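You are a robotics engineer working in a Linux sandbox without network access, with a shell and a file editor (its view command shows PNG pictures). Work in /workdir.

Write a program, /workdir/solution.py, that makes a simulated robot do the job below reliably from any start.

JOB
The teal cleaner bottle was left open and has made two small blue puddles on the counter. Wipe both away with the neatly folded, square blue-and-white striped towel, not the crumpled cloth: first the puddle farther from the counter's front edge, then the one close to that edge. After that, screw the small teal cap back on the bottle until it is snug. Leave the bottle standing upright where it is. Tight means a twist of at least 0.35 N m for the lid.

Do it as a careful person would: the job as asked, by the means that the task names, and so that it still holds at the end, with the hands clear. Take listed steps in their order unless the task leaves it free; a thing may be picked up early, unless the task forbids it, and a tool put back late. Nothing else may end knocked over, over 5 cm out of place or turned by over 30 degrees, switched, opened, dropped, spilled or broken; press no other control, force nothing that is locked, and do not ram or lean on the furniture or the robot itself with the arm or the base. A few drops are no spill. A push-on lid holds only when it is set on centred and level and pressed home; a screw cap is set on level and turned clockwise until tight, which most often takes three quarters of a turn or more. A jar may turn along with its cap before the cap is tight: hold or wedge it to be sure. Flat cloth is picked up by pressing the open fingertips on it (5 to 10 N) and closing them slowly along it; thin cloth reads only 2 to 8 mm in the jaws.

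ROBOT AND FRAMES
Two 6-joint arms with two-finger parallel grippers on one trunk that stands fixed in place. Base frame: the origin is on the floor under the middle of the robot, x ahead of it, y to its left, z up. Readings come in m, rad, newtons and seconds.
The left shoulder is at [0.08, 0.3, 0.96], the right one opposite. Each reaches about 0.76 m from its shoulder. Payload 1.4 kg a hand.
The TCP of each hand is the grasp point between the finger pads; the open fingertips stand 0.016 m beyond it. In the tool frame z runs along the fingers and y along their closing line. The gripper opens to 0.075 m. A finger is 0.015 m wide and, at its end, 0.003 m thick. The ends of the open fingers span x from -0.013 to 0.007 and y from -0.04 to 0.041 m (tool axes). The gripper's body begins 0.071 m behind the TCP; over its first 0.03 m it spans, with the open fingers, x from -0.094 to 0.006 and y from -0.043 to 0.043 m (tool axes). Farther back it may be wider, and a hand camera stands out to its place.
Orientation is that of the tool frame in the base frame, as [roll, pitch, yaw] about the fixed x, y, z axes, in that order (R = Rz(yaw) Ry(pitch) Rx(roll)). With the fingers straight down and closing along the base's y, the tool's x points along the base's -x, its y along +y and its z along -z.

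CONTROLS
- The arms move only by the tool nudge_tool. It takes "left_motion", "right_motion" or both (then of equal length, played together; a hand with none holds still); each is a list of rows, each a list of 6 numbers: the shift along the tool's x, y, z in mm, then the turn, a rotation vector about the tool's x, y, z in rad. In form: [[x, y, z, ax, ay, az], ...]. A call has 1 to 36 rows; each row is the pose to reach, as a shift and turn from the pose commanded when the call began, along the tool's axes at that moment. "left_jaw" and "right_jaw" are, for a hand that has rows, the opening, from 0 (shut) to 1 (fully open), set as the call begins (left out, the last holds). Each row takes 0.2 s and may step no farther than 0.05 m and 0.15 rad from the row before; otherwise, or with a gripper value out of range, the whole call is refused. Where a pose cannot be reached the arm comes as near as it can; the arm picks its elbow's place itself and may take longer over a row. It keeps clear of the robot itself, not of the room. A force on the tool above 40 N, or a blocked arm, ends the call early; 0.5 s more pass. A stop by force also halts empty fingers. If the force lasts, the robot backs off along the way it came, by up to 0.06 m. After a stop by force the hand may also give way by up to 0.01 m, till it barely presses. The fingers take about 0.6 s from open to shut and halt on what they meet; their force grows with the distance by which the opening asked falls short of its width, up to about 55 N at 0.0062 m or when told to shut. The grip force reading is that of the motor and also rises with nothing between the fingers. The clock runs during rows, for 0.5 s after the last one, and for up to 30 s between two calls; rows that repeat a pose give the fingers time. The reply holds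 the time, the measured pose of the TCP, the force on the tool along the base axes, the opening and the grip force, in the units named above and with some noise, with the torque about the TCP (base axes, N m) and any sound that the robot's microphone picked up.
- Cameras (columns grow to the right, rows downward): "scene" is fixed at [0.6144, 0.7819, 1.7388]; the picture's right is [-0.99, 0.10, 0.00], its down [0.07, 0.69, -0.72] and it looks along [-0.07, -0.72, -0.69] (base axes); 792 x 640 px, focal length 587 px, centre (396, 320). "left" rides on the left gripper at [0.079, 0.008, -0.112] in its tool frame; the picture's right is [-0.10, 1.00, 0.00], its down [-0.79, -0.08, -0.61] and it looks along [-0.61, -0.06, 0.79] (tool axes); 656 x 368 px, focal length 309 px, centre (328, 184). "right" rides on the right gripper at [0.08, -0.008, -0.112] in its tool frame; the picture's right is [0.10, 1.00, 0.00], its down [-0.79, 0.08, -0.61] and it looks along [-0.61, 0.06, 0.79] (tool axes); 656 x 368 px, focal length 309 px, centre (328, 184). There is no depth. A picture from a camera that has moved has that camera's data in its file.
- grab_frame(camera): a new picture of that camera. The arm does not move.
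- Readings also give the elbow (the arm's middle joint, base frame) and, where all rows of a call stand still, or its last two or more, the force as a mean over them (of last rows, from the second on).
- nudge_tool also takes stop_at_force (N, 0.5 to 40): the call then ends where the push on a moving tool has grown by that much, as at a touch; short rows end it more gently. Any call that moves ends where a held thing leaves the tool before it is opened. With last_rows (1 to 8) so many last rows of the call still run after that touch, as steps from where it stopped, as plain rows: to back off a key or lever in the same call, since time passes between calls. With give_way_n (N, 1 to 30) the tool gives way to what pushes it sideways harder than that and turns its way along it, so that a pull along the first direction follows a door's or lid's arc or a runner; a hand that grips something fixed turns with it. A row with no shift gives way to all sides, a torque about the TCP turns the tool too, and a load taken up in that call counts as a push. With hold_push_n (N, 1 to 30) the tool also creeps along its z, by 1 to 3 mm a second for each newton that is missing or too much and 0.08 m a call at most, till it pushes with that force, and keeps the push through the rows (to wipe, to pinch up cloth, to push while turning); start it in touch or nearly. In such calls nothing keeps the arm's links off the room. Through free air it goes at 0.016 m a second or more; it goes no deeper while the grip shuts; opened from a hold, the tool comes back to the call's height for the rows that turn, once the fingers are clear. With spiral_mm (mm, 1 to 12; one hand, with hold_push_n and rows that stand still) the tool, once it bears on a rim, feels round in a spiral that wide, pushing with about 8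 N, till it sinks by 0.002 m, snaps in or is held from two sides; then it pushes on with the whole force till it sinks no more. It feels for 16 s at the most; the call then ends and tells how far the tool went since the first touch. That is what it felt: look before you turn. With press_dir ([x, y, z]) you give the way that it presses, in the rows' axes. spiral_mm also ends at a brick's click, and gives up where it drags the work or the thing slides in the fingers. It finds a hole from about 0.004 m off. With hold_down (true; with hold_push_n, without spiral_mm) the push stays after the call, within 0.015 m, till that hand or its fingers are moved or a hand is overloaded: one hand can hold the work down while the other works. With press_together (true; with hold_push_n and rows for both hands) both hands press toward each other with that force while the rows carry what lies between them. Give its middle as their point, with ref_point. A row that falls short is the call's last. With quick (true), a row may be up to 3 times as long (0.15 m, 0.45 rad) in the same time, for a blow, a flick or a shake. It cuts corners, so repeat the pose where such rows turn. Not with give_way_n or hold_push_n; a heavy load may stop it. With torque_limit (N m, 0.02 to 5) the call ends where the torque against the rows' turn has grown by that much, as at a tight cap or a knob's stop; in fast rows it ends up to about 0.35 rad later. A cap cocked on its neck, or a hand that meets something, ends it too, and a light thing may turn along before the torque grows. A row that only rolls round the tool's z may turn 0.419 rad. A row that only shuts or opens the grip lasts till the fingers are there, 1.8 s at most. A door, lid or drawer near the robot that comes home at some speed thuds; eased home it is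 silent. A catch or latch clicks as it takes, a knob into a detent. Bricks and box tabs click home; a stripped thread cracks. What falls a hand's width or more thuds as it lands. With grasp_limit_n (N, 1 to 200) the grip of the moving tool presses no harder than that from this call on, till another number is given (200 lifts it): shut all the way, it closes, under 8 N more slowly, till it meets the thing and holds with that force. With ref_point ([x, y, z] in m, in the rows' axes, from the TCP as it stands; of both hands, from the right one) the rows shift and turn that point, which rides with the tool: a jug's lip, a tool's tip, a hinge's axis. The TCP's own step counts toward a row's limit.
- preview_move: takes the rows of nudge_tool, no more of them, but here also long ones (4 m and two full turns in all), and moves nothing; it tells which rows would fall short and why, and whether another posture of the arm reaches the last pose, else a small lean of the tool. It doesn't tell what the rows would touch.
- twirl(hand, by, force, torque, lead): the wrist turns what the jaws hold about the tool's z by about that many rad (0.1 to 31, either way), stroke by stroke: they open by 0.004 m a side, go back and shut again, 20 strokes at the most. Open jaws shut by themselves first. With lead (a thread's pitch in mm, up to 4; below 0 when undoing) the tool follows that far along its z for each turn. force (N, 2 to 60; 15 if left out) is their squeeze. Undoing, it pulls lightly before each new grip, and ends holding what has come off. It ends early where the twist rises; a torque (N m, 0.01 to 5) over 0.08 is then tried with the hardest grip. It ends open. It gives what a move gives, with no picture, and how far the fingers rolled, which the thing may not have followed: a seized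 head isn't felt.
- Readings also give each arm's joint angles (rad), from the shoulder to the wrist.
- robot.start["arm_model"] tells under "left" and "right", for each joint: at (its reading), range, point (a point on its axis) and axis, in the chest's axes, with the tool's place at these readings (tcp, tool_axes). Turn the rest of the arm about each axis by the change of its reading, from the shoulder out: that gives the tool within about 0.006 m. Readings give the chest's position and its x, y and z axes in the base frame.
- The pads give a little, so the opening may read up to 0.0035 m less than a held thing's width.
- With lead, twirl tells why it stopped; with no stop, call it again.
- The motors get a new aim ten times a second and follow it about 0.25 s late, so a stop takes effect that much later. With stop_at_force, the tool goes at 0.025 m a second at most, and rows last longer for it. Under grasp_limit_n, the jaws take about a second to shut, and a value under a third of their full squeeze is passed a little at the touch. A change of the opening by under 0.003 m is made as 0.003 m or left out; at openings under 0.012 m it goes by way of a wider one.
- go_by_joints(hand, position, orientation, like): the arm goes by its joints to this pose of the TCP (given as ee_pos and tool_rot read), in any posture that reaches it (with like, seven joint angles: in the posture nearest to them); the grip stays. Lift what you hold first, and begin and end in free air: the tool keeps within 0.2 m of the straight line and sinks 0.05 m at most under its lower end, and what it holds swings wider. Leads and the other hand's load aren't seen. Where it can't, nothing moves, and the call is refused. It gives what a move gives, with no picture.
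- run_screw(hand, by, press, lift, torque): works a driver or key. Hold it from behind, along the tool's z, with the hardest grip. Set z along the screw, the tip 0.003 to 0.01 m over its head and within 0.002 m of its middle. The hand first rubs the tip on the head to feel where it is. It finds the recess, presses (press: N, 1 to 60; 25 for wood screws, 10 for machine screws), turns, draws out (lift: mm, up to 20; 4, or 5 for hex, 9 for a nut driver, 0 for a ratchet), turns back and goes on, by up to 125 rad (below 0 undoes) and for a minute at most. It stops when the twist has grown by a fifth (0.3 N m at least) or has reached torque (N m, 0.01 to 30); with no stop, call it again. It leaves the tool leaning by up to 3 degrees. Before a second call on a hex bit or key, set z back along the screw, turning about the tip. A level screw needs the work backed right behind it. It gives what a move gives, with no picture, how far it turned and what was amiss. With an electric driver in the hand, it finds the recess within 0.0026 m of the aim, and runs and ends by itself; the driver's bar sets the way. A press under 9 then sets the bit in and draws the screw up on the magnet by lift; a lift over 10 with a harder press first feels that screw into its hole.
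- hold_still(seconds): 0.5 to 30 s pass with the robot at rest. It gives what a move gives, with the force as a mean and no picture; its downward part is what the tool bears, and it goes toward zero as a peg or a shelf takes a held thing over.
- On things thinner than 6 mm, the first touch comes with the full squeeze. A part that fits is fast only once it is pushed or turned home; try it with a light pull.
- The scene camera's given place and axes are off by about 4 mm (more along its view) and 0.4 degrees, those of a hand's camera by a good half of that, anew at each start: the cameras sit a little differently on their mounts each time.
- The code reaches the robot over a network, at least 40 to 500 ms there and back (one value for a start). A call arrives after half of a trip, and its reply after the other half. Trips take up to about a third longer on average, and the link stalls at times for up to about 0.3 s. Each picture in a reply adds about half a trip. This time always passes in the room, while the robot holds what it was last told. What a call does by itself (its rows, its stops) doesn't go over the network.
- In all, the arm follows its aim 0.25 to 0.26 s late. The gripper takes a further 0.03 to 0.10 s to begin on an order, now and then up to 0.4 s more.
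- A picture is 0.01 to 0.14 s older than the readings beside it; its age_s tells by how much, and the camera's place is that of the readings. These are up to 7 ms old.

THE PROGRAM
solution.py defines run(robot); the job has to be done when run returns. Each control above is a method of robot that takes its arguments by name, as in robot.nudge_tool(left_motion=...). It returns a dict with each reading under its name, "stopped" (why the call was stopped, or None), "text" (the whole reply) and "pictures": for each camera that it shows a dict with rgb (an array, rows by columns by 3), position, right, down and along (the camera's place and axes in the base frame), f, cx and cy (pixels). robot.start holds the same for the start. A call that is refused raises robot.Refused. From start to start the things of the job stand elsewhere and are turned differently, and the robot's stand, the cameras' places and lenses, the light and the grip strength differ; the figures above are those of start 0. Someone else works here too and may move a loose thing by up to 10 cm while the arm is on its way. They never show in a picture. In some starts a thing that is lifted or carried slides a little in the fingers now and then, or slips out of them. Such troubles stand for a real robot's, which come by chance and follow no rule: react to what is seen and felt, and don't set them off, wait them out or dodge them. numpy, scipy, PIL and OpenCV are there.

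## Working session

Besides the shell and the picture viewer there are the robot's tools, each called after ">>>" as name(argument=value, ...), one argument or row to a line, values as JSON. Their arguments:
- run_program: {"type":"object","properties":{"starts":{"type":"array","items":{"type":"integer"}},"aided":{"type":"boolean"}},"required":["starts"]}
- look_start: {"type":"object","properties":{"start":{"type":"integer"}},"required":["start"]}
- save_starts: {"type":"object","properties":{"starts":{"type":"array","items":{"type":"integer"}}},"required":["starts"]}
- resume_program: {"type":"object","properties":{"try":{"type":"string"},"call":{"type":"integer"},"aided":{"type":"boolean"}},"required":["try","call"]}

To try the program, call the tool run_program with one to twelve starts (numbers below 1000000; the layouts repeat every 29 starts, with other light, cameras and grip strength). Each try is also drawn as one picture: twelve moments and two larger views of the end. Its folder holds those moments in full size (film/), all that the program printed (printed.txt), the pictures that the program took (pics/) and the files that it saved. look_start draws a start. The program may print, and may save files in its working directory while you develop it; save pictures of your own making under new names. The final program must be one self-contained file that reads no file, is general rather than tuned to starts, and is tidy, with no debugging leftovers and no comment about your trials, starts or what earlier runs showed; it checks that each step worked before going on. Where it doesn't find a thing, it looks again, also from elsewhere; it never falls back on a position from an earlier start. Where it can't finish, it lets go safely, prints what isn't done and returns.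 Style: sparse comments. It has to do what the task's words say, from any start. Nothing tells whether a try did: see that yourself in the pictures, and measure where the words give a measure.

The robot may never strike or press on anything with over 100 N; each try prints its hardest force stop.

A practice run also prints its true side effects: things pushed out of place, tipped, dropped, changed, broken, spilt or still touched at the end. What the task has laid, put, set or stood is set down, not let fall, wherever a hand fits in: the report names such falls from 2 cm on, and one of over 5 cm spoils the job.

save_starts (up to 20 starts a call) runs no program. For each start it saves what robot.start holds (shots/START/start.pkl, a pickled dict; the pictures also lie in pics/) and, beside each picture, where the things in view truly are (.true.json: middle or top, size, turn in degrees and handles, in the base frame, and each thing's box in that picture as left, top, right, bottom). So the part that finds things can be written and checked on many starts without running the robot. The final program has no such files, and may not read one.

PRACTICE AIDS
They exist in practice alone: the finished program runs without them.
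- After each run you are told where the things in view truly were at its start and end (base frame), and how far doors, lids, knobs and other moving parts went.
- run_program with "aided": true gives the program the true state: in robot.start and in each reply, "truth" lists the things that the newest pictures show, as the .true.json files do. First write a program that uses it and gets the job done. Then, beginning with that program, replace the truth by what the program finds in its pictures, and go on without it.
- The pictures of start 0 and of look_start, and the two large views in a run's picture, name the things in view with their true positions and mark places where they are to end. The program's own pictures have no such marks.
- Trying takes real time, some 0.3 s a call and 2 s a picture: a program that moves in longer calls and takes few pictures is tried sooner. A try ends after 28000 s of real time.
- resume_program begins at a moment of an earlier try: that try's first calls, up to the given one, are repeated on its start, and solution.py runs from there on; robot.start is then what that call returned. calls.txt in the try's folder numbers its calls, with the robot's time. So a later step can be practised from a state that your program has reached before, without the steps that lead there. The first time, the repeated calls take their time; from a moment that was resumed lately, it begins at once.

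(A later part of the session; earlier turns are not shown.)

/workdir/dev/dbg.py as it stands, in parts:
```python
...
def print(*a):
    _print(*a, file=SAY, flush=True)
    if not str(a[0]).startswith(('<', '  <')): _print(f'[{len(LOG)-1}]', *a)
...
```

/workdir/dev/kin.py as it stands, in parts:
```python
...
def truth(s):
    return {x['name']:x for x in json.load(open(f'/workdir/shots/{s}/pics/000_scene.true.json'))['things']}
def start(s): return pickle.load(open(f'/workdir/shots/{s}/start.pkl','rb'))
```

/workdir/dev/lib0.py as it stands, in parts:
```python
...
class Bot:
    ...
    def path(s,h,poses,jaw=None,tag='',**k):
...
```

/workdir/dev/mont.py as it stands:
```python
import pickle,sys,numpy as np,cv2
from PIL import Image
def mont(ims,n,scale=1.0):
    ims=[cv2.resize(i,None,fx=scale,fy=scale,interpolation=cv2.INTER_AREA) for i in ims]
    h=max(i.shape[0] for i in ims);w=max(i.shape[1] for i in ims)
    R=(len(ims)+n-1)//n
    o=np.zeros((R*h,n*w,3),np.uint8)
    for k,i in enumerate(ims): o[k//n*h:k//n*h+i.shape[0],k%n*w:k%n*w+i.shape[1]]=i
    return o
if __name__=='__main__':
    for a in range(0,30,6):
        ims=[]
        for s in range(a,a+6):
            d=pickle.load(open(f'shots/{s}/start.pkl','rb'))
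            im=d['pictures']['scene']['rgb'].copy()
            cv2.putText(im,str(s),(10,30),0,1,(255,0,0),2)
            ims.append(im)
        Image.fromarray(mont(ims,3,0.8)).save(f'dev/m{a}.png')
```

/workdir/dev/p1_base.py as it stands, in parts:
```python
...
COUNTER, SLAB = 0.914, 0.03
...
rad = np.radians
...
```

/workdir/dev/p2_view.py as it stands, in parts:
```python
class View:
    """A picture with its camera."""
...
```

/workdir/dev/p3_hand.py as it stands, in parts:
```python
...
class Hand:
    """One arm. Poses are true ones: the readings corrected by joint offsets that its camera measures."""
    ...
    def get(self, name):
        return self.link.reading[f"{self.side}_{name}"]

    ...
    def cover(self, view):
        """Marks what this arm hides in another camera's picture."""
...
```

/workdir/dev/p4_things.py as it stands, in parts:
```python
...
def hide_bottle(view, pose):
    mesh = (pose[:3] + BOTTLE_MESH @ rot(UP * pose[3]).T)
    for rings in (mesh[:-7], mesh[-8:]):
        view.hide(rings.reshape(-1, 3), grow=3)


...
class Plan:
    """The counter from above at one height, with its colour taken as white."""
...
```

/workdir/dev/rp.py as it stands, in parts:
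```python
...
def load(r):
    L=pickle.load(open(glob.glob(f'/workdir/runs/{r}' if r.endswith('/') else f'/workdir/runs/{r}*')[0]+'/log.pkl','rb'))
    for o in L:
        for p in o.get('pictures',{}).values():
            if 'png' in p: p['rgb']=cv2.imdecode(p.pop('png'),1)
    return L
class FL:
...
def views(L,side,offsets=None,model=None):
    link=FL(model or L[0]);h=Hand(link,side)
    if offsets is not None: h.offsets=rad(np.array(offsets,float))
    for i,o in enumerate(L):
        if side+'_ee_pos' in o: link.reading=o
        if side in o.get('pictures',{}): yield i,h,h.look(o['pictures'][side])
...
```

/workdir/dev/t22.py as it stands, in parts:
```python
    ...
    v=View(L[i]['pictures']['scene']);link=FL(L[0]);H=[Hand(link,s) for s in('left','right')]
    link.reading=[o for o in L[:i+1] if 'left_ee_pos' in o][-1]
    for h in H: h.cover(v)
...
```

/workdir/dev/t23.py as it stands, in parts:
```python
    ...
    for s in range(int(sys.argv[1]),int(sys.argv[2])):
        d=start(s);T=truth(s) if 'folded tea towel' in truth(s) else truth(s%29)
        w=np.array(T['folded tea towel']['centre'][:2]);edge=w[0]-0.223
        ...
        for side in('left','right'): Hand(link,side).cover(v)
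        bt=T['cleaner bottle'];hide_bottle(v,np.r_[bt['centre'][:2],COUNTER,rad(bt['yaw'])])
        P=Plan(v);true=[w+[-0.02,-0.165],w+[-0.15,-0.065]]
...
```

View /workdir/dev/v.png

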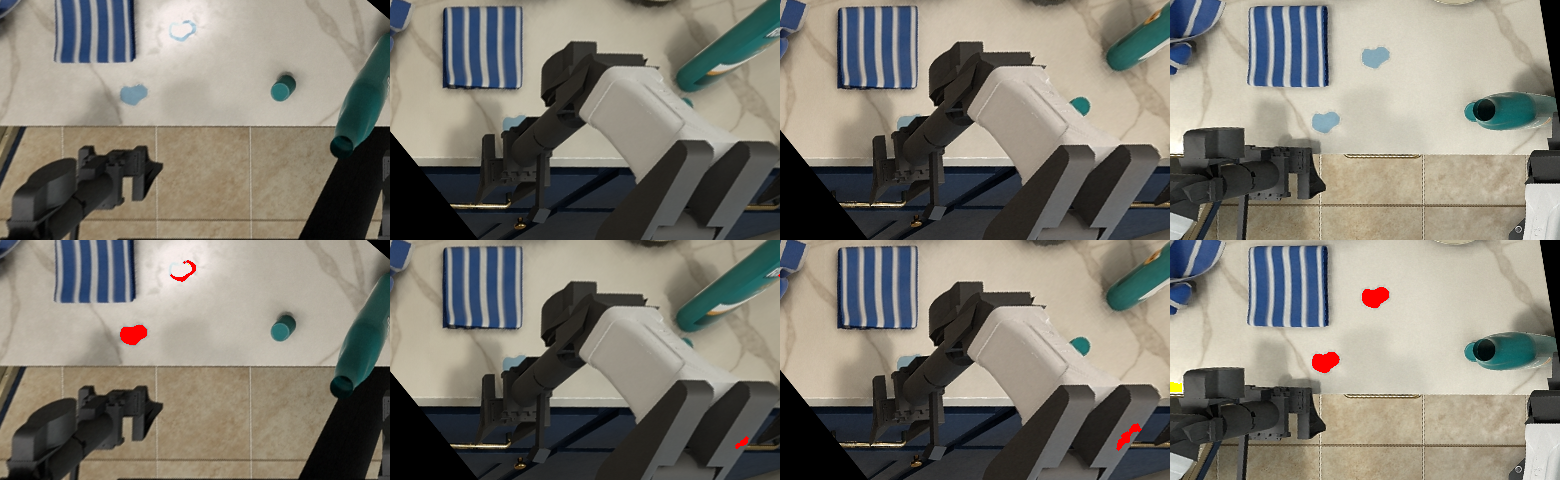

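```bash
cd /workdir/dev; cat > /tmp/t.py <<'EOF'
import sys; sys.path.insert(0,'/workdir/dev')
from rp import *
from kin import truth,start
np.set_printoptions(precision=2,suppress=True,linewidth=250)
out=[]
for s in range(300):
    d=start(s);T=truth(s) if 'folded tea towel' in truth(s) else truth(s%29)
    w=np.array(T['folded tea towel']['centre'][:2]);edge=w[0]-0.223
    edge=min((0.307,0.457,0.507),key=lambda e:abs(e-edge))
    link=FL(d);v=View(d['pictures']['scene'])
    for side in('left','right'): Hand(link,side).cover(v)
    bt=T['cleaner bottle'];hide_bottle(v,np.r_[bt['centre'][:2],COUNTER,rad(bt['yaw'])])
    P=Plan(v)
    pale = cv2.GaussianBlur(np.minimum(P.b, 1) + 2 * np.minimum(P.blue, 0), (0, 0), 1.0)
    seen = P.seen[6:] & P.seen[:-6]
    step = np.clip(pale[6:] - pale[:-6], -0.2, 0.2) * seen
    x = P.X[3:-3]
    score = step.sum(1) / np.maximum(seen.sum(1), 100) * (x < 0.62)
    out.append((s,edge,P.edge(),v.pos,x,score))
pickle.dump(out,open('/tmp/edge.pkl','wb'))
print(SLAB)
for s,edge,e,pos,x,score in sorted(out,key=lambda o:o[3][0]):
    if pos[0]<edge-0.1:
        from scipy.signal import find_peaks
        k=find_peaks(score,height=0.04)[0]
        print(s,pos,'err',None if e is None else round((e-edge)*1e3),'lower',round(-(edge-pos[0])*SLAB/(pos[2]-COUNTER+SLAB)*1e3),[(round((x[i]-edge)*1e3),round(float(score[i]),2)) for i in k])
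E=np.array([o[2]-o[1] for o in out if o[2] is not None and o[3][0]>=o[1]-0.1]);print(len(E),np.percentile(E*1e3,[0,1,5,50,95,99,100]))
EOF
OMP_NUM_THREADS=1 python3 /tmp/t.py
```

```text
0.03
277 [-0.29 -0.68  2.05] err 4 lower -15 [(-85, 0.13), (-5, 0.2)]
283 [-0.17 -0.67  1.9 ] err 9 lower -18 [(-95, 0.15), (-59, 0.06), (-7, 0.19), (-3, 0.19)]
74 [-0.17 -0.78  2.06] err 3 lower -12 [(-55, 0.04), (-3, 0.2)]
161 [-0.16 -0.55  1.72] err 2 lower -17 [(-89, 0.13), (-9, 0.2), (-3, 0.2)]
298 [-0.12 -0.58  1.73] err 3 lower -15 [(-77, 0.11), (-47, 0.04), (-9, 0.2), (-5, 0.2)]
171 [-0.11 -0.69  1.94] err 8 lower -16 [(-227, 0.06), (-81, 0.16), (-67, 0.04), (-49, 0.05), (-7, 0.17), (5, 0.17), (13, 0.07)]
157 [-0.1  -0.76  1.88] err -1 lower -17 [(-239, 0.08), (-91, 0.13), (-81, 0.05), (-63, 0.05), (-15, 0.19)]
190 [-0.1  -0.79  2.09] err -11 lower -10 [(-59, 0.11), (-37, 0.04), (-11, 0.2)]
294 [-0.08 -0.62  1.72] err 7 lower -14 [(-65, 0.1), (-5, 0.19)]
255 [-0.08 -0.73  1.92] err 2 lower -15 [(-223, 0.04), (-81, 0.14), (-51, 0.06), (-11, 0.2)]
140 [-0.07 -0.58  2.05] err 11 lower -14 [(-189, 0.08), (-59, 0.11), (-35, 0.05), (3, 0.2)]
191 [-0.06 -0.71  1.95] err 12 lower -15 [(-201, 0.04), (-67, 0.11), (-39, 0.05), (3, 0.2)]
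103 [-0.05 -0.43  1.89] err 3 lower -11 [(-47, 0.1), (-5, 0.2), (1, 0.2), (5, 0.2)]
49 [-0.05 -0.5   1.64] err 7 lower -20 [(-105, 0.1), (-85, 0.05), (-71, 0.04), (-5, 0.2), (7, 0.09)]
95 [-0.05 -0.66  1.72] err 7 lower -13 [(-59, 0.11), (5, 0.19)]
233 [-0.04 -0.58  2.08] err 14 lower -12 [(-175, 0.06), (-57, 0.12), (-47, 0.06), (-27, 0.04), (5, 0.2), (9, 0.2)]
43 [-0.04 -0.54  1.6 ] err 0 lower -21 [(-109, 0.06), (-101, 0.07), (-93, 0.05), (-75, 0.06), (-19, 0.17), (9, 0.04)]
67 [-0.03  1.04  1.97] err 4 lower -14 [(-65, 0.06), (-1, 0.2), (3, 0.2)]
240 [-0.03 -0.59  1.8 ] err -7 lower -11 [(-89, 0.05), (-63, 0.07), (-59, 0.07), (-11, 0.2), (-7, 0.2)]
281 [-0.02 -0.62  2.09] err 13 lower -12 [(-51, 0.11), (-27, 0.04), (7, 0.2)]
148 [-0.02 -0.68  1.71] err 9 lower -12 [(-79, 0.07), (-51, 0.12), (5, 0.2)]
124 [-0.02 -0.63  1.77] err 9 lower -11 [(-73, 0.07), (-49, 0.05), (-43, 0.09), (3, 0.2), (9, 0.2)]
53 [ 0.01 -0.54  1.6 ] err 3 lower -19 [(-231, 0.05), (-163, 0.04), (-133, 0.05), (-91, 0.11), (-81, 0.09), (-63, 0.05), (-13, 0.18), (-9, 0.18)]
207 [ 0.02 -0.71  1.68] err 4 lower -11 [(-71, 0.07), (-47, 0.1), (1, 0.2)]
181 [ 0.02 -0.46  1.73] err 6 lower -15 [(-79, 0.12), (-75, 0.13), (-47, 0.06), (-7, 0.2), (-1, 0.2), (3, 0.2)]
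206 [ 0.02 -0.59  1.83] err 7 lower -9 [(-31, 0.14), (-15, 0.05), (3, 0.2), (7, 0.2)]
213 [0.03 0.96 1.92] err 0 lower -12 [(-59, 0.05), (-39, 0.05), (-9, 0.2), (-3, 0.2)]
252 [ 0.03 -0.58  1.64] err 0 lower -17 [(-195, 0.06), (-159, 0.07), (-151, 0.07), (-87, 0.05), (-61, 0.05), (-11, 0.2)]
45 [ 0.04 -0.72  1.7 ] err -7 lower -10 [(-77, 0.04), (-49, 0.12), (-13, 0.2), (-7, 0.2)]
242 [0.04 0.72 1.6 ] err 51 lower -17 [(-95, 0.07), (-15, 0.1), (-5, 0.1), (3, 0.06), (33, 0.09)]
273 [ 0.04 -0.55  1.62] err 4 lower -17 [(-207, 0.05), (-177, 0.05), (-145, 0.05), (-139, 0.06), (-111, 0.05), (-79, 0.15), (-71, 0.12), (-53, 0.05), (-11, 0.17), (35, 0.05)]
54 [ 0.05 -0.57  1.67] err 16 lower -16 [(-69, 0.07), (-63, 0.07), (-55, 0.05), (-39, 0.05), (7, 0.2)]
214 [ 0.05 -0.58  1.68] err 10 lower -15 [(-99, 0.05), (-71, 0.1), (-61, 0.07), (-43, 0.05), (-5, 0.2), (5, 0.2)]
219 [ 0.05 -0.67  1.76] err -7 lower -9 [(-43, 0.13), (-23, 0.04), (-11, 0.2)]
4 [ 0.05 -0.66  1.76] err 0 lower -9 [(-35, 0.12), (-19, 0.05), (-5, 0.2), (1, 0.2)]
272 [ 0.05 -0.52  1.74] err -1 lower -14 [(-77, 0.11), (-49, 0.05), (-9, 0.2), (-5, 0.2)]
270 [0.05 0.72 1.61] err 42 lower -17 [(-91, 0.08), (-15, 0.1), (27, 0.07), (31, 0.07)]
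173 [0.05 1.03 1.84] err 9 lower -13 [(-167, 0.05), (-55, 0.04), (3, 0.2)]
94 [ 0.05 -0.49  1.74] err 7 lower -14 [(-71, 0.1), (-41, 0.04), (-3, 0.2), (3, 0.2)]
222 [ 0.05 -0.5   1.7 ] err 8 lower -15 [(-69, 0.15), (-41, 0.06), (3, 0.2)]
166 [ 0.06 -0.59  1.64] err 11 lower -16 [(-169, 0.04), (-129, 0.04), (-69, 0.08), (-63, 0.09), (5, 0.17)]
6 [ 0.06 -0.58  1.61] err 14 lower -16 [(-131, 0.05), (-101, 0.05), (-75, 0.07), (-67, 0.09), (-51, 0.04), (1, 0.15), (13, 0.12)]
8 [ 0.06 -0.74  1.7 ] err 1 lower -9 [(-37, 0.12), (-3, 0.2), (3, 0.2)]
129 [ 0.06 -0.54  1.65] err 1 lower -17 [(-169, 0.04), (-125, 0.06), (-91, 0.13), (-63, 0.06), (-9, 0.2), (-3, 0.2)]
263 [ 0.06 -0.52  1.69] err -6 lower -15 [(-83, 0.14), (-55, 0.06), (-15, 0.2), (-11, 0.2)]
243 [ 0.06 -0.63  1.64] err 3 lower -16 [(-75, 0.06), (-67, 0.05), (-49, 0.05), (-9, 0.2), (-5, 0.2), (-1, 0.2)]
60 [ 0.07 -0.58  1.62] err 11 lower -16 [(-169, 0.04), (-127, 0.04), (-97, 0.04), (-73, 0.14), (-63, 0.09), (-45, 0.05), (5, 0.15), (13, 0.08), (25, 0.04)]
192 [ 0.08 -0.54  1.66] err 2 lower -15 [(-75, 0.14), (-67, 0.08), (-11, 0.2)]
88 [ 0.08 -0.55  1.66] err 8 lower -15 [(-95, 0.05), (-69, 0.15), (-59, 0.05), (-1, 0.2), (5, 0.2)]
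21 [ 0.08 -0.62  1.63] err 4 lower -15 [(-71, 0.12), (-63, 0.08), (-9, 0.19), (1, 0.18)]
282 [ 0.09 -0.59  1.66] err 6 lower -14 [(-67, 0.13), (-59, 0.07), (-3, 0.2), (3, 0.2)]
249 [ 0.09 -0.45  1.75] err 0 lower -13 [(-67, 0.12), (-59, 0.07), (-1, 0.2)]
236 [ 0.09 -0.75  1.69] err 1 lower -8 [(-29, 0.14), (-3, 0.2), (3, 0.2)]
119 [ 0.09 -0.66  1.8 ] err 0 lower -7 [(-23, 0.12), (-1, 0.2), (3, 0.2)]
11 [ 0.09 -0.47  1.81] err 5 lower -12 [(-51, 0.07), (-3, 0.2), (1, 0.2), (5, 0.2)]
142 [ 0.1  -0.56  1.66] err -1 lower -14 [(-73, 0.11), (-63, 0.06), (-41, 0.06), (-5, 0.19), (-1, 0.19)]
164 [ 0.1  -0.49  1.74] err 3 lower -12 [(-87, 0.04), (-63, 0.09), (-55, 0.08), (-33, 0.04), (-1, 0.2)]
59 [ 0.1  -0.48  1.76] err -2 lower -12 [(-161, 0.04), (-67, 0.08), (-59, 0.08), (-11, 0.2), (-3, 0.2)]
188 [ 0.11 -0.48  1.8 ] err 8 lower -12 [(-45, 0.09), (-25, 0.05), (5, 0.2)]
258 [ 0.11 -0.57  1.67] err -5 lower -13 [(-73, 0.1), (-65, 0.05), (-45, 0.06), (-15, 0.2), (-11, 0.2)]
165 [ 0.11 -0.85  1.97] err 9 lower -10 [(-37, 0.11), (-19, 0.05), (5, 0.2)]
156 [ 0.11 -0.46  1.83] err 7 lower -11 [(-45, 0.1), (-25, 0.04), (-1, 0.2)]
254 [ 0.11 -0.61  1.61] err 0 lower -14 [(-71, 0.08), (-7, 0.18), (-3, 0.18)]
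114 [ 0.11 -0.51  1.73] err 5 lower -12 [(-59, 0.11), (-53, 0.09), (-33, 0.04), (-1, 0.2), (5, 0.2)]
138 [ 0.11 -0.59  2.13] err -9 lower -8 [(-43, 0.15), (-9, 0.2)]
39 [0.11 0.73 1.65] err 7 lower -13 [(-1, 0.2)]
51 [ 0.12 -0.49  1.74] err -3 lower -12 [(-61, 0.12), (-37, 0.05), (-13, 0.2), (-3, 0.2)]
297 [ 0.12 -0.63  1.65] err -1 lower -13 [(-69, 0.12), (-63, 0.08), (-41, 0.05), (-11, 0.2), (-7, 0.2)]
197 [ 0.12 -0.47  1.77] err 7 lower -11 [(-53, 0.05), (-45, 0.1), (-25, 0.05), (1, 0.2), (7, 0.2)]
229 [ 0.13 -0.51  1.74] err 3 lower -11 [(-79, 0.04), (-57, 0.08), (-51, 0.12), (-29, 0.04), (-5, 0.2), (5, 0.2)]
182 [ 0.13 -0.56  1.9 ] err 2 lower -5 [(-9, 0.1), (1, 0.2), (5, 0.2)]
199 [ 0.13 -0.52  1.78] err 2 lower -11 [(-79, 0.04), (-47, 0.12), (-27, 0.05), (-1, 0.2), (3, 0.2)]
194 [ 0.13 -0.49  1.8 ] err 14 lower -11 [(-35, 0.12), (-17, 0.05), (5, 0.2), (11, 0.2), (15, 0.2)]
256 [ 0.13 -0.6   2.15] err 3 lower -8 [(-29, 0.13), (1, 0.2), (5, 0.2), (9, 0.2)]
27 [ 0.13 -0.51  1.74] err 12 lower -11 [(-71, 0.04), (-47, 0.09), (-41, 0.12), (-21, 0.05), (7, 0.2)]
185 [ 0.13 -0.65  1.68] err 10 lower -12 [(-79, 0.06), (-53, 0.12), (-47, 0.12), (-29, 0.05), (1, 0.2), (5, 0.2), (9, 0.2)]
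101 [ 0.13 -0.67  1.6 ] err 5 lower -13 [(-87, 0.07), (-63, 0.1), (-55, 0.06), (-37, 0.06), (-5, 0.2), (3, 0.2)]
169 [ 0.14 -0.62  1.62] err 1 lower -13 [(-67, 0.11), (-61, 0.07), (-39, 0.04), (-5, 0.2)]
65 [ 0.14 -0.77  2.07] err 3 lower -8 [(-49, 0.05), (-31, 0.12), (5, 0.2)]
41 [ 0.14 -0.4   1.83] err -4 lower -10 [(-49, 0.13), (-3, 0.2)]
72 [ 0.14 -0.62  1.68] err -1 lower -12 [(-87, 0.05), (-63, 0.11), (-55, 0.09), (-35, 0.05), (-9, 0.2), (-3, 0.2)]
56 [ 0.14 -0.57  1.69] err 13 lower -12 [(-49, 0.08), (-41, 0.1), (-23, 0.06), (7, 0.2), (13, 0.2)]
28 [ 0.15 -0.5   1.76] err 17 lower -11 [(-41, 0.08), (-35, 0.14), (7, 0.2), (11, 0.2), (15, 0.2)]
82 [ 0.15 -0.54  1.72] err 0 lower -11 [(-51, 0.11), (-33, 0.05), (-7, 0.2), (-1, 0.2)]
177 [ 0.15 -0.76  1.72] err -3 lower -6 [(-73, 0.04), (-57, 0.04), (-35, 0.06), (-17, 0.1), (-3, 0.2)]
228 [ 0.15 -0.51  1.8 ] err 1 lower -10 [(-45, 0.16), (-25, 0.05), (-5, 0.2), (-1, 0.2)]
1 [ 0.15 -0.63  1.61] err -10 lower -13 [(-75, 0.1), (-67, 0.05), (-13, 0.2)]
32 [ 0.15 -0.58  1.88] err 1 lower -5 [(-27, 0.05), (7, 0.2)]
250 [ 0.15 -0.65  1.58] err 0 lower -13 [(-91, 0.1), (-63, 0.08), (-9, 0.2), (-1, 0.2)]
150 [ 0.16 -0.6   1.66] err -2 lower -12 [(-129, 0.04), (-63, 0.12), (-55, 0.1), (-35, 0.06), (-9, 0.2)]
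225 [0.16 0.53 1.75] err -2 lower -10 [(-99, 0.06), (-49, 0.11), (-9, 0.2), (-3, 0.2)]
237 [ 0.16 -0.74  2.05] err -5 lower -8 [(-55, 0.04), (-35, 0.15), (-19, 0.05), (-5, 0.2)]
253 [ 0.16 -0.61  1.7 ] err 0 lower -11 [(-59, 0.09), (-51, 0.13), (-31, 0.07), (-5, 0.2), (-1, 0.2)]
106 [ 0.16 -0.59  1.68] err -2 lower -11 [(-79, 0.05), (-59, 0.09), (-51, 0.14), (-31, 0.07), (-7, 0.2), (-3, 0.2)]
241 [ 0.16 -0.47  1.86] err 3 lower -9 [(-37, 0.12), (-1, 0.2), (3, 0.2)]
36 [ 0.16 -0.58  1.74] err -1 lower -10 [(-47, 0.15), (-27, 0.05), (-5, 0.2), (1, 0.2)]
209 [ 0.16 -0.63  1.62] err -2 lower -12 [(-93, 0.04), (-67, 0.1), (-59, 0.07), (-39, 0.04), (-5, 0.2)]
92 [ 0.17 -0.55  1.73] err 13 lower -10 [(-39, 0.08), (-31, 0.12), (-15, 0.04), (9, 0.2)]
221 [ 0.17 -0.57  1.71] err 9 lower -10 [(-45, 0.07), (-39, 0.14), (-21, 0.05), (3, 0.2)]
167 [ 0.17 -0.35  1.87] err 8 lower -9 [(-31, 0.13), (11, 0.2)]
231 [ 0.17 -0.48  1.79] err 5 lower -9 [(-35, 0.16), (1, 0.2), (7, 0.2)]
158 [0.18 0.77 1.64] err 15 lower -13 [(-137, 0.05), (-51, 0.12), (-33, 0.07), (1, 0.2), (5, 0.2)]
247 [ 0.18 -0.62  1.65] err 2 lower -11 [(-117, 0.05), (-75, 0.05), (-55, 0.1), (-45, 0.14), (-27, 0.06), (-5, 0.2), (-1, 0.2)]
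137 [ 0.18 -0.59  1.74] err 4 lower -10 [(-39, 0.15), (-21, 0.05), (-3, 0.2), (3, 0.2)]
111 [ 0.18 -0.48  1.8 ] err -2 lower -9 [(-41, 0.13), (-23, 0.05), (-1, 0.2)]
69 [ 0.18 -0.55  1.81] err 1 lower -9 [(-37, 0.14), (-23, 0.04), (-5, 0.2), (3, 0.2)]
218 [ 0.19 -0.49  1.79] err 2 lower -9 [(-35, 0.16), (-17, 0.05), (1, 0.2)]
131 [ 0.19 -0.47  1.81] err 10 lower -9 [(-27, 0.15), (-9, 0.04), (7, 0.2), (11, 0.2)]
99 [ 0.19 -0.67  1.59] err -1 lower -11 [(-103, 0.04), (-55, 0.08), (-35, 0.04), (-3, 0.2)]
108 [ 0.19 -0.49  1.83] err 2 lower -8 [(-51, 0.04), (-33, 0.14), (-15, 0.04), (-1, 0.2)]
153 [ 0.2 -0.7  1.8] err -1 lower -3 [(-21, 0.08), (-17, 0.08), (-1, 0.2), (5, 0.2)]
220 [0.2  0.81 2.04] err 5 lower -7 [(-247, 0.07), (-83, 0.07), (-53, 0.08), (-15, 0.07), (3, 0.2), (7, 0.2)]
78 [ 0.2  -0.72  1.59] err -2 lower -11 [(-119, 0.05), (-87, 0.04), (-49, 0.11), (-5, 0.2)]
179 [ 0.2  -0.48  1.81] err 4 lower -8 [(-49, 0.07), (-29, 0.14), (-13, 0.04), (1, 0.2), (5, 0.2)]
162 [ 0.21 -0.6   1.7 ] err 13 lower -9 [(-239, 0.12), (-27, 0.13), (-13, 0.06), (9, 0.2), (13, 0.2)]
63 [ 0.21 -0.59  1.71] err 1 lower -9 [(-37, 0.15), (-19, 0.06), (-3, 0.2), (3, 0.2)]
29 [ 0.21 -0.43  1.86] err 14 lower -7 [(-237, 0.19), (-31, 0.04), (-15, 0.09), (9, 0.2), (17, 0.2)]
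107 [ 0.21 -0.44  1.87] err -5 lower -7 [(-31, 0.14), (-3, 0.2)]
230 [ 0.22 -0.67  1.61] err 0 lower -10 [(-243, 0.08), (-49, 0.07), (-41, 0.16), (-29, 0.05), (-25, 0.05), (-5, 0.2)]
202 [ 0.22 -0.47  1.83] err 2 lower -8 [(-243, 0.2), (-47, 0.06), (-27, 0.12), (1, 0.2)]
224 [ 0.22 -0.53  1.81] err 3 lower -8 [(-245, 0.19), (-27, 0.14), (5, 0.2)]
139 [ 0.22 -0.46  1.83] err 3 lower -8 [(-243, 0.19), (-47, 0.04), (-27, 0.1), (3, 0.2), (7, 0.2)]
77 [ 0.22 -0.67  1.61] err -4 lower -10 [(-247, 0.08), (-53, 0.08), (-45, 0.15), (-27, 0.04), (-9, 0.2), (-3, 0.2)]
160 [ 0.22 -0.43  1.85] err 7 lower -7 [(-235, 0.2), (-41, 0.05), (-35, 0.04), (-21, 0.1), (9, 0.2)]
79 [ 0.22 -0.49  1.84] err -5 lower -7 [(-247, 0.19), (-53, 0.04), (-31, 0.13), (-5, 0.2), (1, 0.2)]
145 [ 0.23 -0.42  1.87] err 2 lower -7 [(-241, 0.19), (-23, 0.13), (5, 0.2)]
113 [ 0.23 -0.67  1.61] err 2 lower -9 [(-237, 0.08), (-37, 0.16), (-27, 0.04), (-21, 0.04), (-1, 0.2)]
15 [ 0.23 -0.57  1.74] err 5 lower -8 [(-233, 0.13), (-45, 0.04), (-25, 0.14), (-11, 0.07), (3, 0.2)]
163 [ 0.23 -0.54  1.77] err -4 lower -8 [(-247, 0.17), (-33, 0.13), (-5, 0.2), (-1, 0.2)]
86 [ 0.23 -0.61  1.7 ] err -8 lower -8 [(-247, 0.12), (-61, 0.07), (-41, 0.17), (-25, 0.06), (-5, 0.2)]
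187 [ 0.24 -0.61  1.7 ] err 3 lower -10 [(-263, 0.12), (-49, 0.07), (-43, 0.16), (-1, 0.2), (5, 0.2)]
102 [ 0.24 -0.58  1.73] err 1 lower -8 [(-233, 0.13), (-29, 0.13), (-15, 0.06), (1, 0.2)]
26 [ 0.24 -0.65  1.65] err 0 lower -9 [(-239, 0.1), (-53, 0.05), (-37, 0.12), (-19, 0.08), (-3, 0.2), (3, 0.2)]
291 [ 0.24 -0.43  1.87] err 4 lower -7 [(-235, 0.2), (-35, 0.06), (-19, 0.11), (1, 0.2), (11, 0.2)]
143 [ 0.24 -0.57  1.75] err -1 lower -7 [(-231, 0.14), (-27, 0.13), (-15, 0.06), (-3, 0.2)]
2 [ 0.25 -0.52  1.8 ] err -1 lower -7 [(-235, 0.17), (-41, 0.06), (-25, 0.1), (-3, 0.2), (3, 0.2)]
266 [ 0.25 -0.69  1.59] err -1 lower -9 [(-225, 0.09), (-35, 0.09), (-27, 0.06), (-5, 0.2), (41, 0.05)]
118 [ 0.25 -0.48  1.83] err -4 lower -7 [(-233, 0.19), (-41, 0.07), (-25, 0.12), (-7, 0.2), (-3, 0.2), (1, 0.2)]
121 [ 0.25 -0.55  1.77] err 16 lower -7 [(-215, 0.14), (-25, 0.05), (-9, 0.1), (13, 0.2), (19, 0.2)]
13 [0.26 0.75 1.72] err 6 lower -9 [(-251, 0.04), (-77, 0.08), (-35, 0.13), (1, 0.2), (7, 0.2)]
48 [ 0.26 -0.73  2.1 ] err -2 lower -5 [(-229, 0.16), (-29, 0.07), (-19, 0.07), (-9, 0.13), (-1, 0.2)]
284 [ 0.26 -0.63  1.68] err -5 lower -7 [(-225, 0.1), (-31, 0.13), (-7, 0.2)]
216 [ 0.26 -0.38  1.91] err 3 lower -7 [(-247, 0.2), (-39, 0.06), (-25, 0.12), (5, 0.2)]
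200 [ 0.26 -0.77  2.07] err 2 lower -5 [(-227, 0.16), (-17, 0.05), (-7, 0.1), (3, 0.2), (127, 0.05)]
70 [ 0.26 -0.5   1.81] err -7 lower -6 [(-227, 0.17), (-43, 0.06), (-31, 0.05), (-25, 0.09), (-7, 0.2), (-1, 0.2)]
17 [0.27 0.54 1.82] err -3 lower -6 [(-225, 0.08), (-81, 0.09), (-21, 0.08), (-3, 0.2), (1, 0.2), (109, 0.04)]
274 [ 0.27 -0.57  1.76] err 9 lower -8 [(-237, 0.16), (-25, 0.12), (-9, 0.04), (5, 0.2), (11, 0.2)]
57 [ 0.27 -0.58  1.75] err -10 lower -6 [(-225, 0.15), (-45, 0.09), (-35, 0.05), (-29, 0.14), (-5, 0.2)]
117 [ 0.28 -0.55  1.79] err 0 lower -6 [(-213, 0.15), (-35, 0.06), (-15, 0.1), (3, 0.2)]
73 [ 0.28 -0.46  1.85] err -3 lower -5 [(-217, 0.2), (-33, 0.08), (-25, 0.08), (-15, 0.07), (-5, 0.2), (1, 0.2), (5, 0.2)]
172 [ 0.29 -0.61  1.73] err 7 lower -6 [(-201, 0.11), (-17, 0.09), (-9, 0.12), (5, 0.2)]
246 [ 0.29 -0.61  1.77] err 0 lower -6 [(-209, 0.14), (-33, 0.06), (-23, 0.09), (-15, 0.11), (-1, 0.2), (5, 0.2)]
80 [ 0.3  -0.5   1.83] err -4 lower -5 [(-207, 0.17), (-31, 0.05), (-23, 0.05), (-13, 0.12), (-3, 0.2), (1, 0.2)]
226 [ 0.3  -0.48  1.85] err 2 lower -5 [(-203, 0.2), (-25, 0.07), (-15, 0.07), (-7, 0.12), (1, 0.2), (11, 0.2)]
71 [0.3  0.59 1.88] err -3 lower -6 [(-237, 0.09), (-85, 0.07), (-21, 0.07), (1, 0.2)]
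109 [ 0.31 -0.66  1.67] err -7 lower -6 [(-203, 0.09), (-63, 0.04), (-39, 0.06), (-29, 0.08), (-21, 0.1), (-11, 0.18), (-1, 0.2)]
212 [ 0.31 -0.47  1.87] err 3 lower -5 [(-197, 0.2), (-23, 0.05), (-13, 0.07), (5, 0.2), (9, 0.2)]
288 [ 0.31 -0.71  1.59] err 3 lower -6 [(-189, 0.08), (-55, 0.06), (-13, 0.11), (3, 0.2)]
130 [ 0.31 -0.55  1.84] err -7 lower -5 [(-203, 0.18), (-31, 0.06), (-21, 0.06), (-7, 0.2), (-1, 0.2)]
276 [ 0.32 -0.5   1.84] err 2 lower -4 [(-193, 0.19), (-11, 0.06), (5, 0.2)]
279 [ 0.32 -0.71  1.61] err -2 lower -6 [(-189, 0.05), (-67, 0.07), (-55, 0.04), (-33, 0.06), (-23, 0.08), (-15, 0.12), (5, 0.2)]
287 [ 0.32 -0.62  1.73] err -5 lower -5 [(-193, 0.11), (-31, 0.07), (-19, 0.07), (-5, 0.2)]
215 [ 0.33 -0.65  1.69] err -6 lower -5 [(-191, 0.11), (-33, 0.08), (-21, 0.08), (-13, 0.15), (-5, 0.2)]
22 [ 0.34 -0.71  1.62] err -2 lower -5 [(-179, 0.09), (-51, 0.05), (-1, 0.2), (3, 0.2)]
24 [ 0.34 -0.64  1.71] err -2 lower -4 [(-177, 0.12), (-23, 0.08), (-19, 0.07), (-13, 0.06), (-1, 0.2), (3, 0.2)]
204 [ 0.35 -0.51  1.84] err -12 lower -3 [(-189, 0.2), (-23, 0.06), (-7, 0.2), (-1, 0.2)]
152 [ 0.35 -0.54  1.85] err 1 lower -3 [(-177, 0.19), (-11, 0.05), (-1, 0.19), (7, 0.2)]
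133 [-16.6  -15.66 -12.42  -0.62   8.63  13.34  19.88]
```

```bash
cd /workdir/dev; cat > /tmp/t.py <<'EOF'
import sys; sys.path.insert(0,'/workdir/dev')
from rp import *
np.set_printoptions(precision=2,suppress=True,linewidth=250)
out=pickle.load(open('/tmp/edge.pkl','rb'))
print([(o[0],round(float(o[5].max()),3),round((o[2]-o[1])*1e3)) for o in sorted(out,key=lambda o:o[5].max())[:25]])
def sc(P):
    pale = cv2.GaussianBlur(np.minimum(P.b, 1) + 2 * np.minimum(P.blue, 0), (0, 0), 1.0)
    seen = P.seen[6:] & P.seen[:-6]
    step = np.clip(pale[6:] - pale[:-6], -0.2, 0.2) * seen
    x = P.X[3:-3]
    return (step.sum(1) / np.maximum(seen.sum(1), 100) * (x < 0.62)).max()
for d in sorted(glob.glob('/workdir/runs/030_*')+glob.glob('/workdir/runs/029_*')):
    try: L=load(d.split('/')[-1])
    except Exception as e: continue
    link=FL(L[0]);H=[Hand(link,s) for s in('left','right')]
    i=[k for k,o in enumerate(L) if 'scene' in o.get('pictures',{})][1]
    v=View(L[i]['pictures']['scene']);link.reading=[o for o in L[:i+1] if 'left_ee_pos' in o][-1]
    for h in H: h.cover(v)
    P=Plan(v);r=[d[-14:],round(sc(P),2),round(P.edge(),3)]
    for n,(i,h,v) in enumerate(views(L,'left')):
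        if n==1:
            h.cover(v);P=Plan(v);r+=[round(sc(P),2),P.edge()];break
    print(r)
EOF
OMP_NUM_THREADS=1 python3 /tmp/t.py
```

```text
[(270, 0.101, 42), (242, 0.103, 51), (6, 0.146, 14), (60, 0.151, 11), (16, 0.166, -15), (43, 0.166, 0), (273, 0.17, 4), (166, 0.171, 11), (171, 0.172, 8), (97, 0.174, 20), (53, 0.179, 3), (62, 0.182, 1), (254, 0.184, 0), (75, 0.185, 8), (0, 0.187, -15), (55, 0.188, -9), (189, 0.188, 0), (292, 0.188, 1), (223, 0.189, -6), (127, 0.189, -7), (20, 0.189, 5), (132, 0.19, -1), (14, 0.19, -12), (95, 0.191, 7), (90, 0.191, 6)]
['/029_start1979', np.float64(0.2), np.float64(0.455), np.float64(0.0), None]
['/029_start2903', np.float64(0.2), np.float64(0.309), np.float64(0.0), None]
['/029_start2904', np.float64(0.2), np.float64(0.31), np.float64(0.0), None]
['/029_start2905', np.float64(0.18), np.float64(0.449), np.float64(0.0), None]
['/029_start2908', np.float64(0.2), np.float64(0.299), np.float64(0.0), None]
['/029_start2909', np.float64(0.2), np.float64(0.46), np.float64(0.0), None]
['/029_start2910', np.float64(0.2), np.float64(0.456), np.float64(0.0), None]
['/029_start2911', np.float64(0.2), np.float64(0.462), np.float64(0.0), None]
['/029_start2913', np.float64(0.2), np.float64(0.506), np.float64(0.0), None]
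['/029_start2914', np.float64(0.2), np.float64(0.458), np.float64(0.0), None]
['/029_start2915', np.float64(0.18), np.float64(0.456), np.float64(0.0), None]
['/029_start2916', np.float64(0.2), np.float64(0.307), np.float64(0.0), None]
['/030_start1979', np.float64(0.2), np.float64(0.455), np.float64(0.0), None]
['/030_start2902', np.float64(0.19), np.float64(0.446), np.float64(0.0), None]
['/030_start2918', np.float64(0.2), np.float64(0.46), np.float64(0.0), None]
['/030_start2920', np.float64(0.2), np.float64(0.449), np.float64(0.0), None]
['/030_start2921', np.float64(0.2), np.float64(0.461), np.float64(0.0), None]
['/030_start2924', np.float64(0.2), np.float64(0.462), np.float64(0.0), None]
['/030_start2926', np.float64(0.2), np.float64(0.461), np.float64(0.0), None]
['/030_start2927', np.float64(0.2), np.float64(0.464), np.float64(0.0), None]
['/030_start2928', np.float64(0.2), np.float64(0.463), np.float64(0.0), None]
['/030_start2929', np.float64(0.2), np.float64(0.446), np.float64(0.0), None]
['/030_start2935', np.float64(0.2), np.float64(0.457), np.float64(0.0), None]
['ns/030_start87', np.float64(0.17), np.float64(0.465), np.float64(0.0), None]
```

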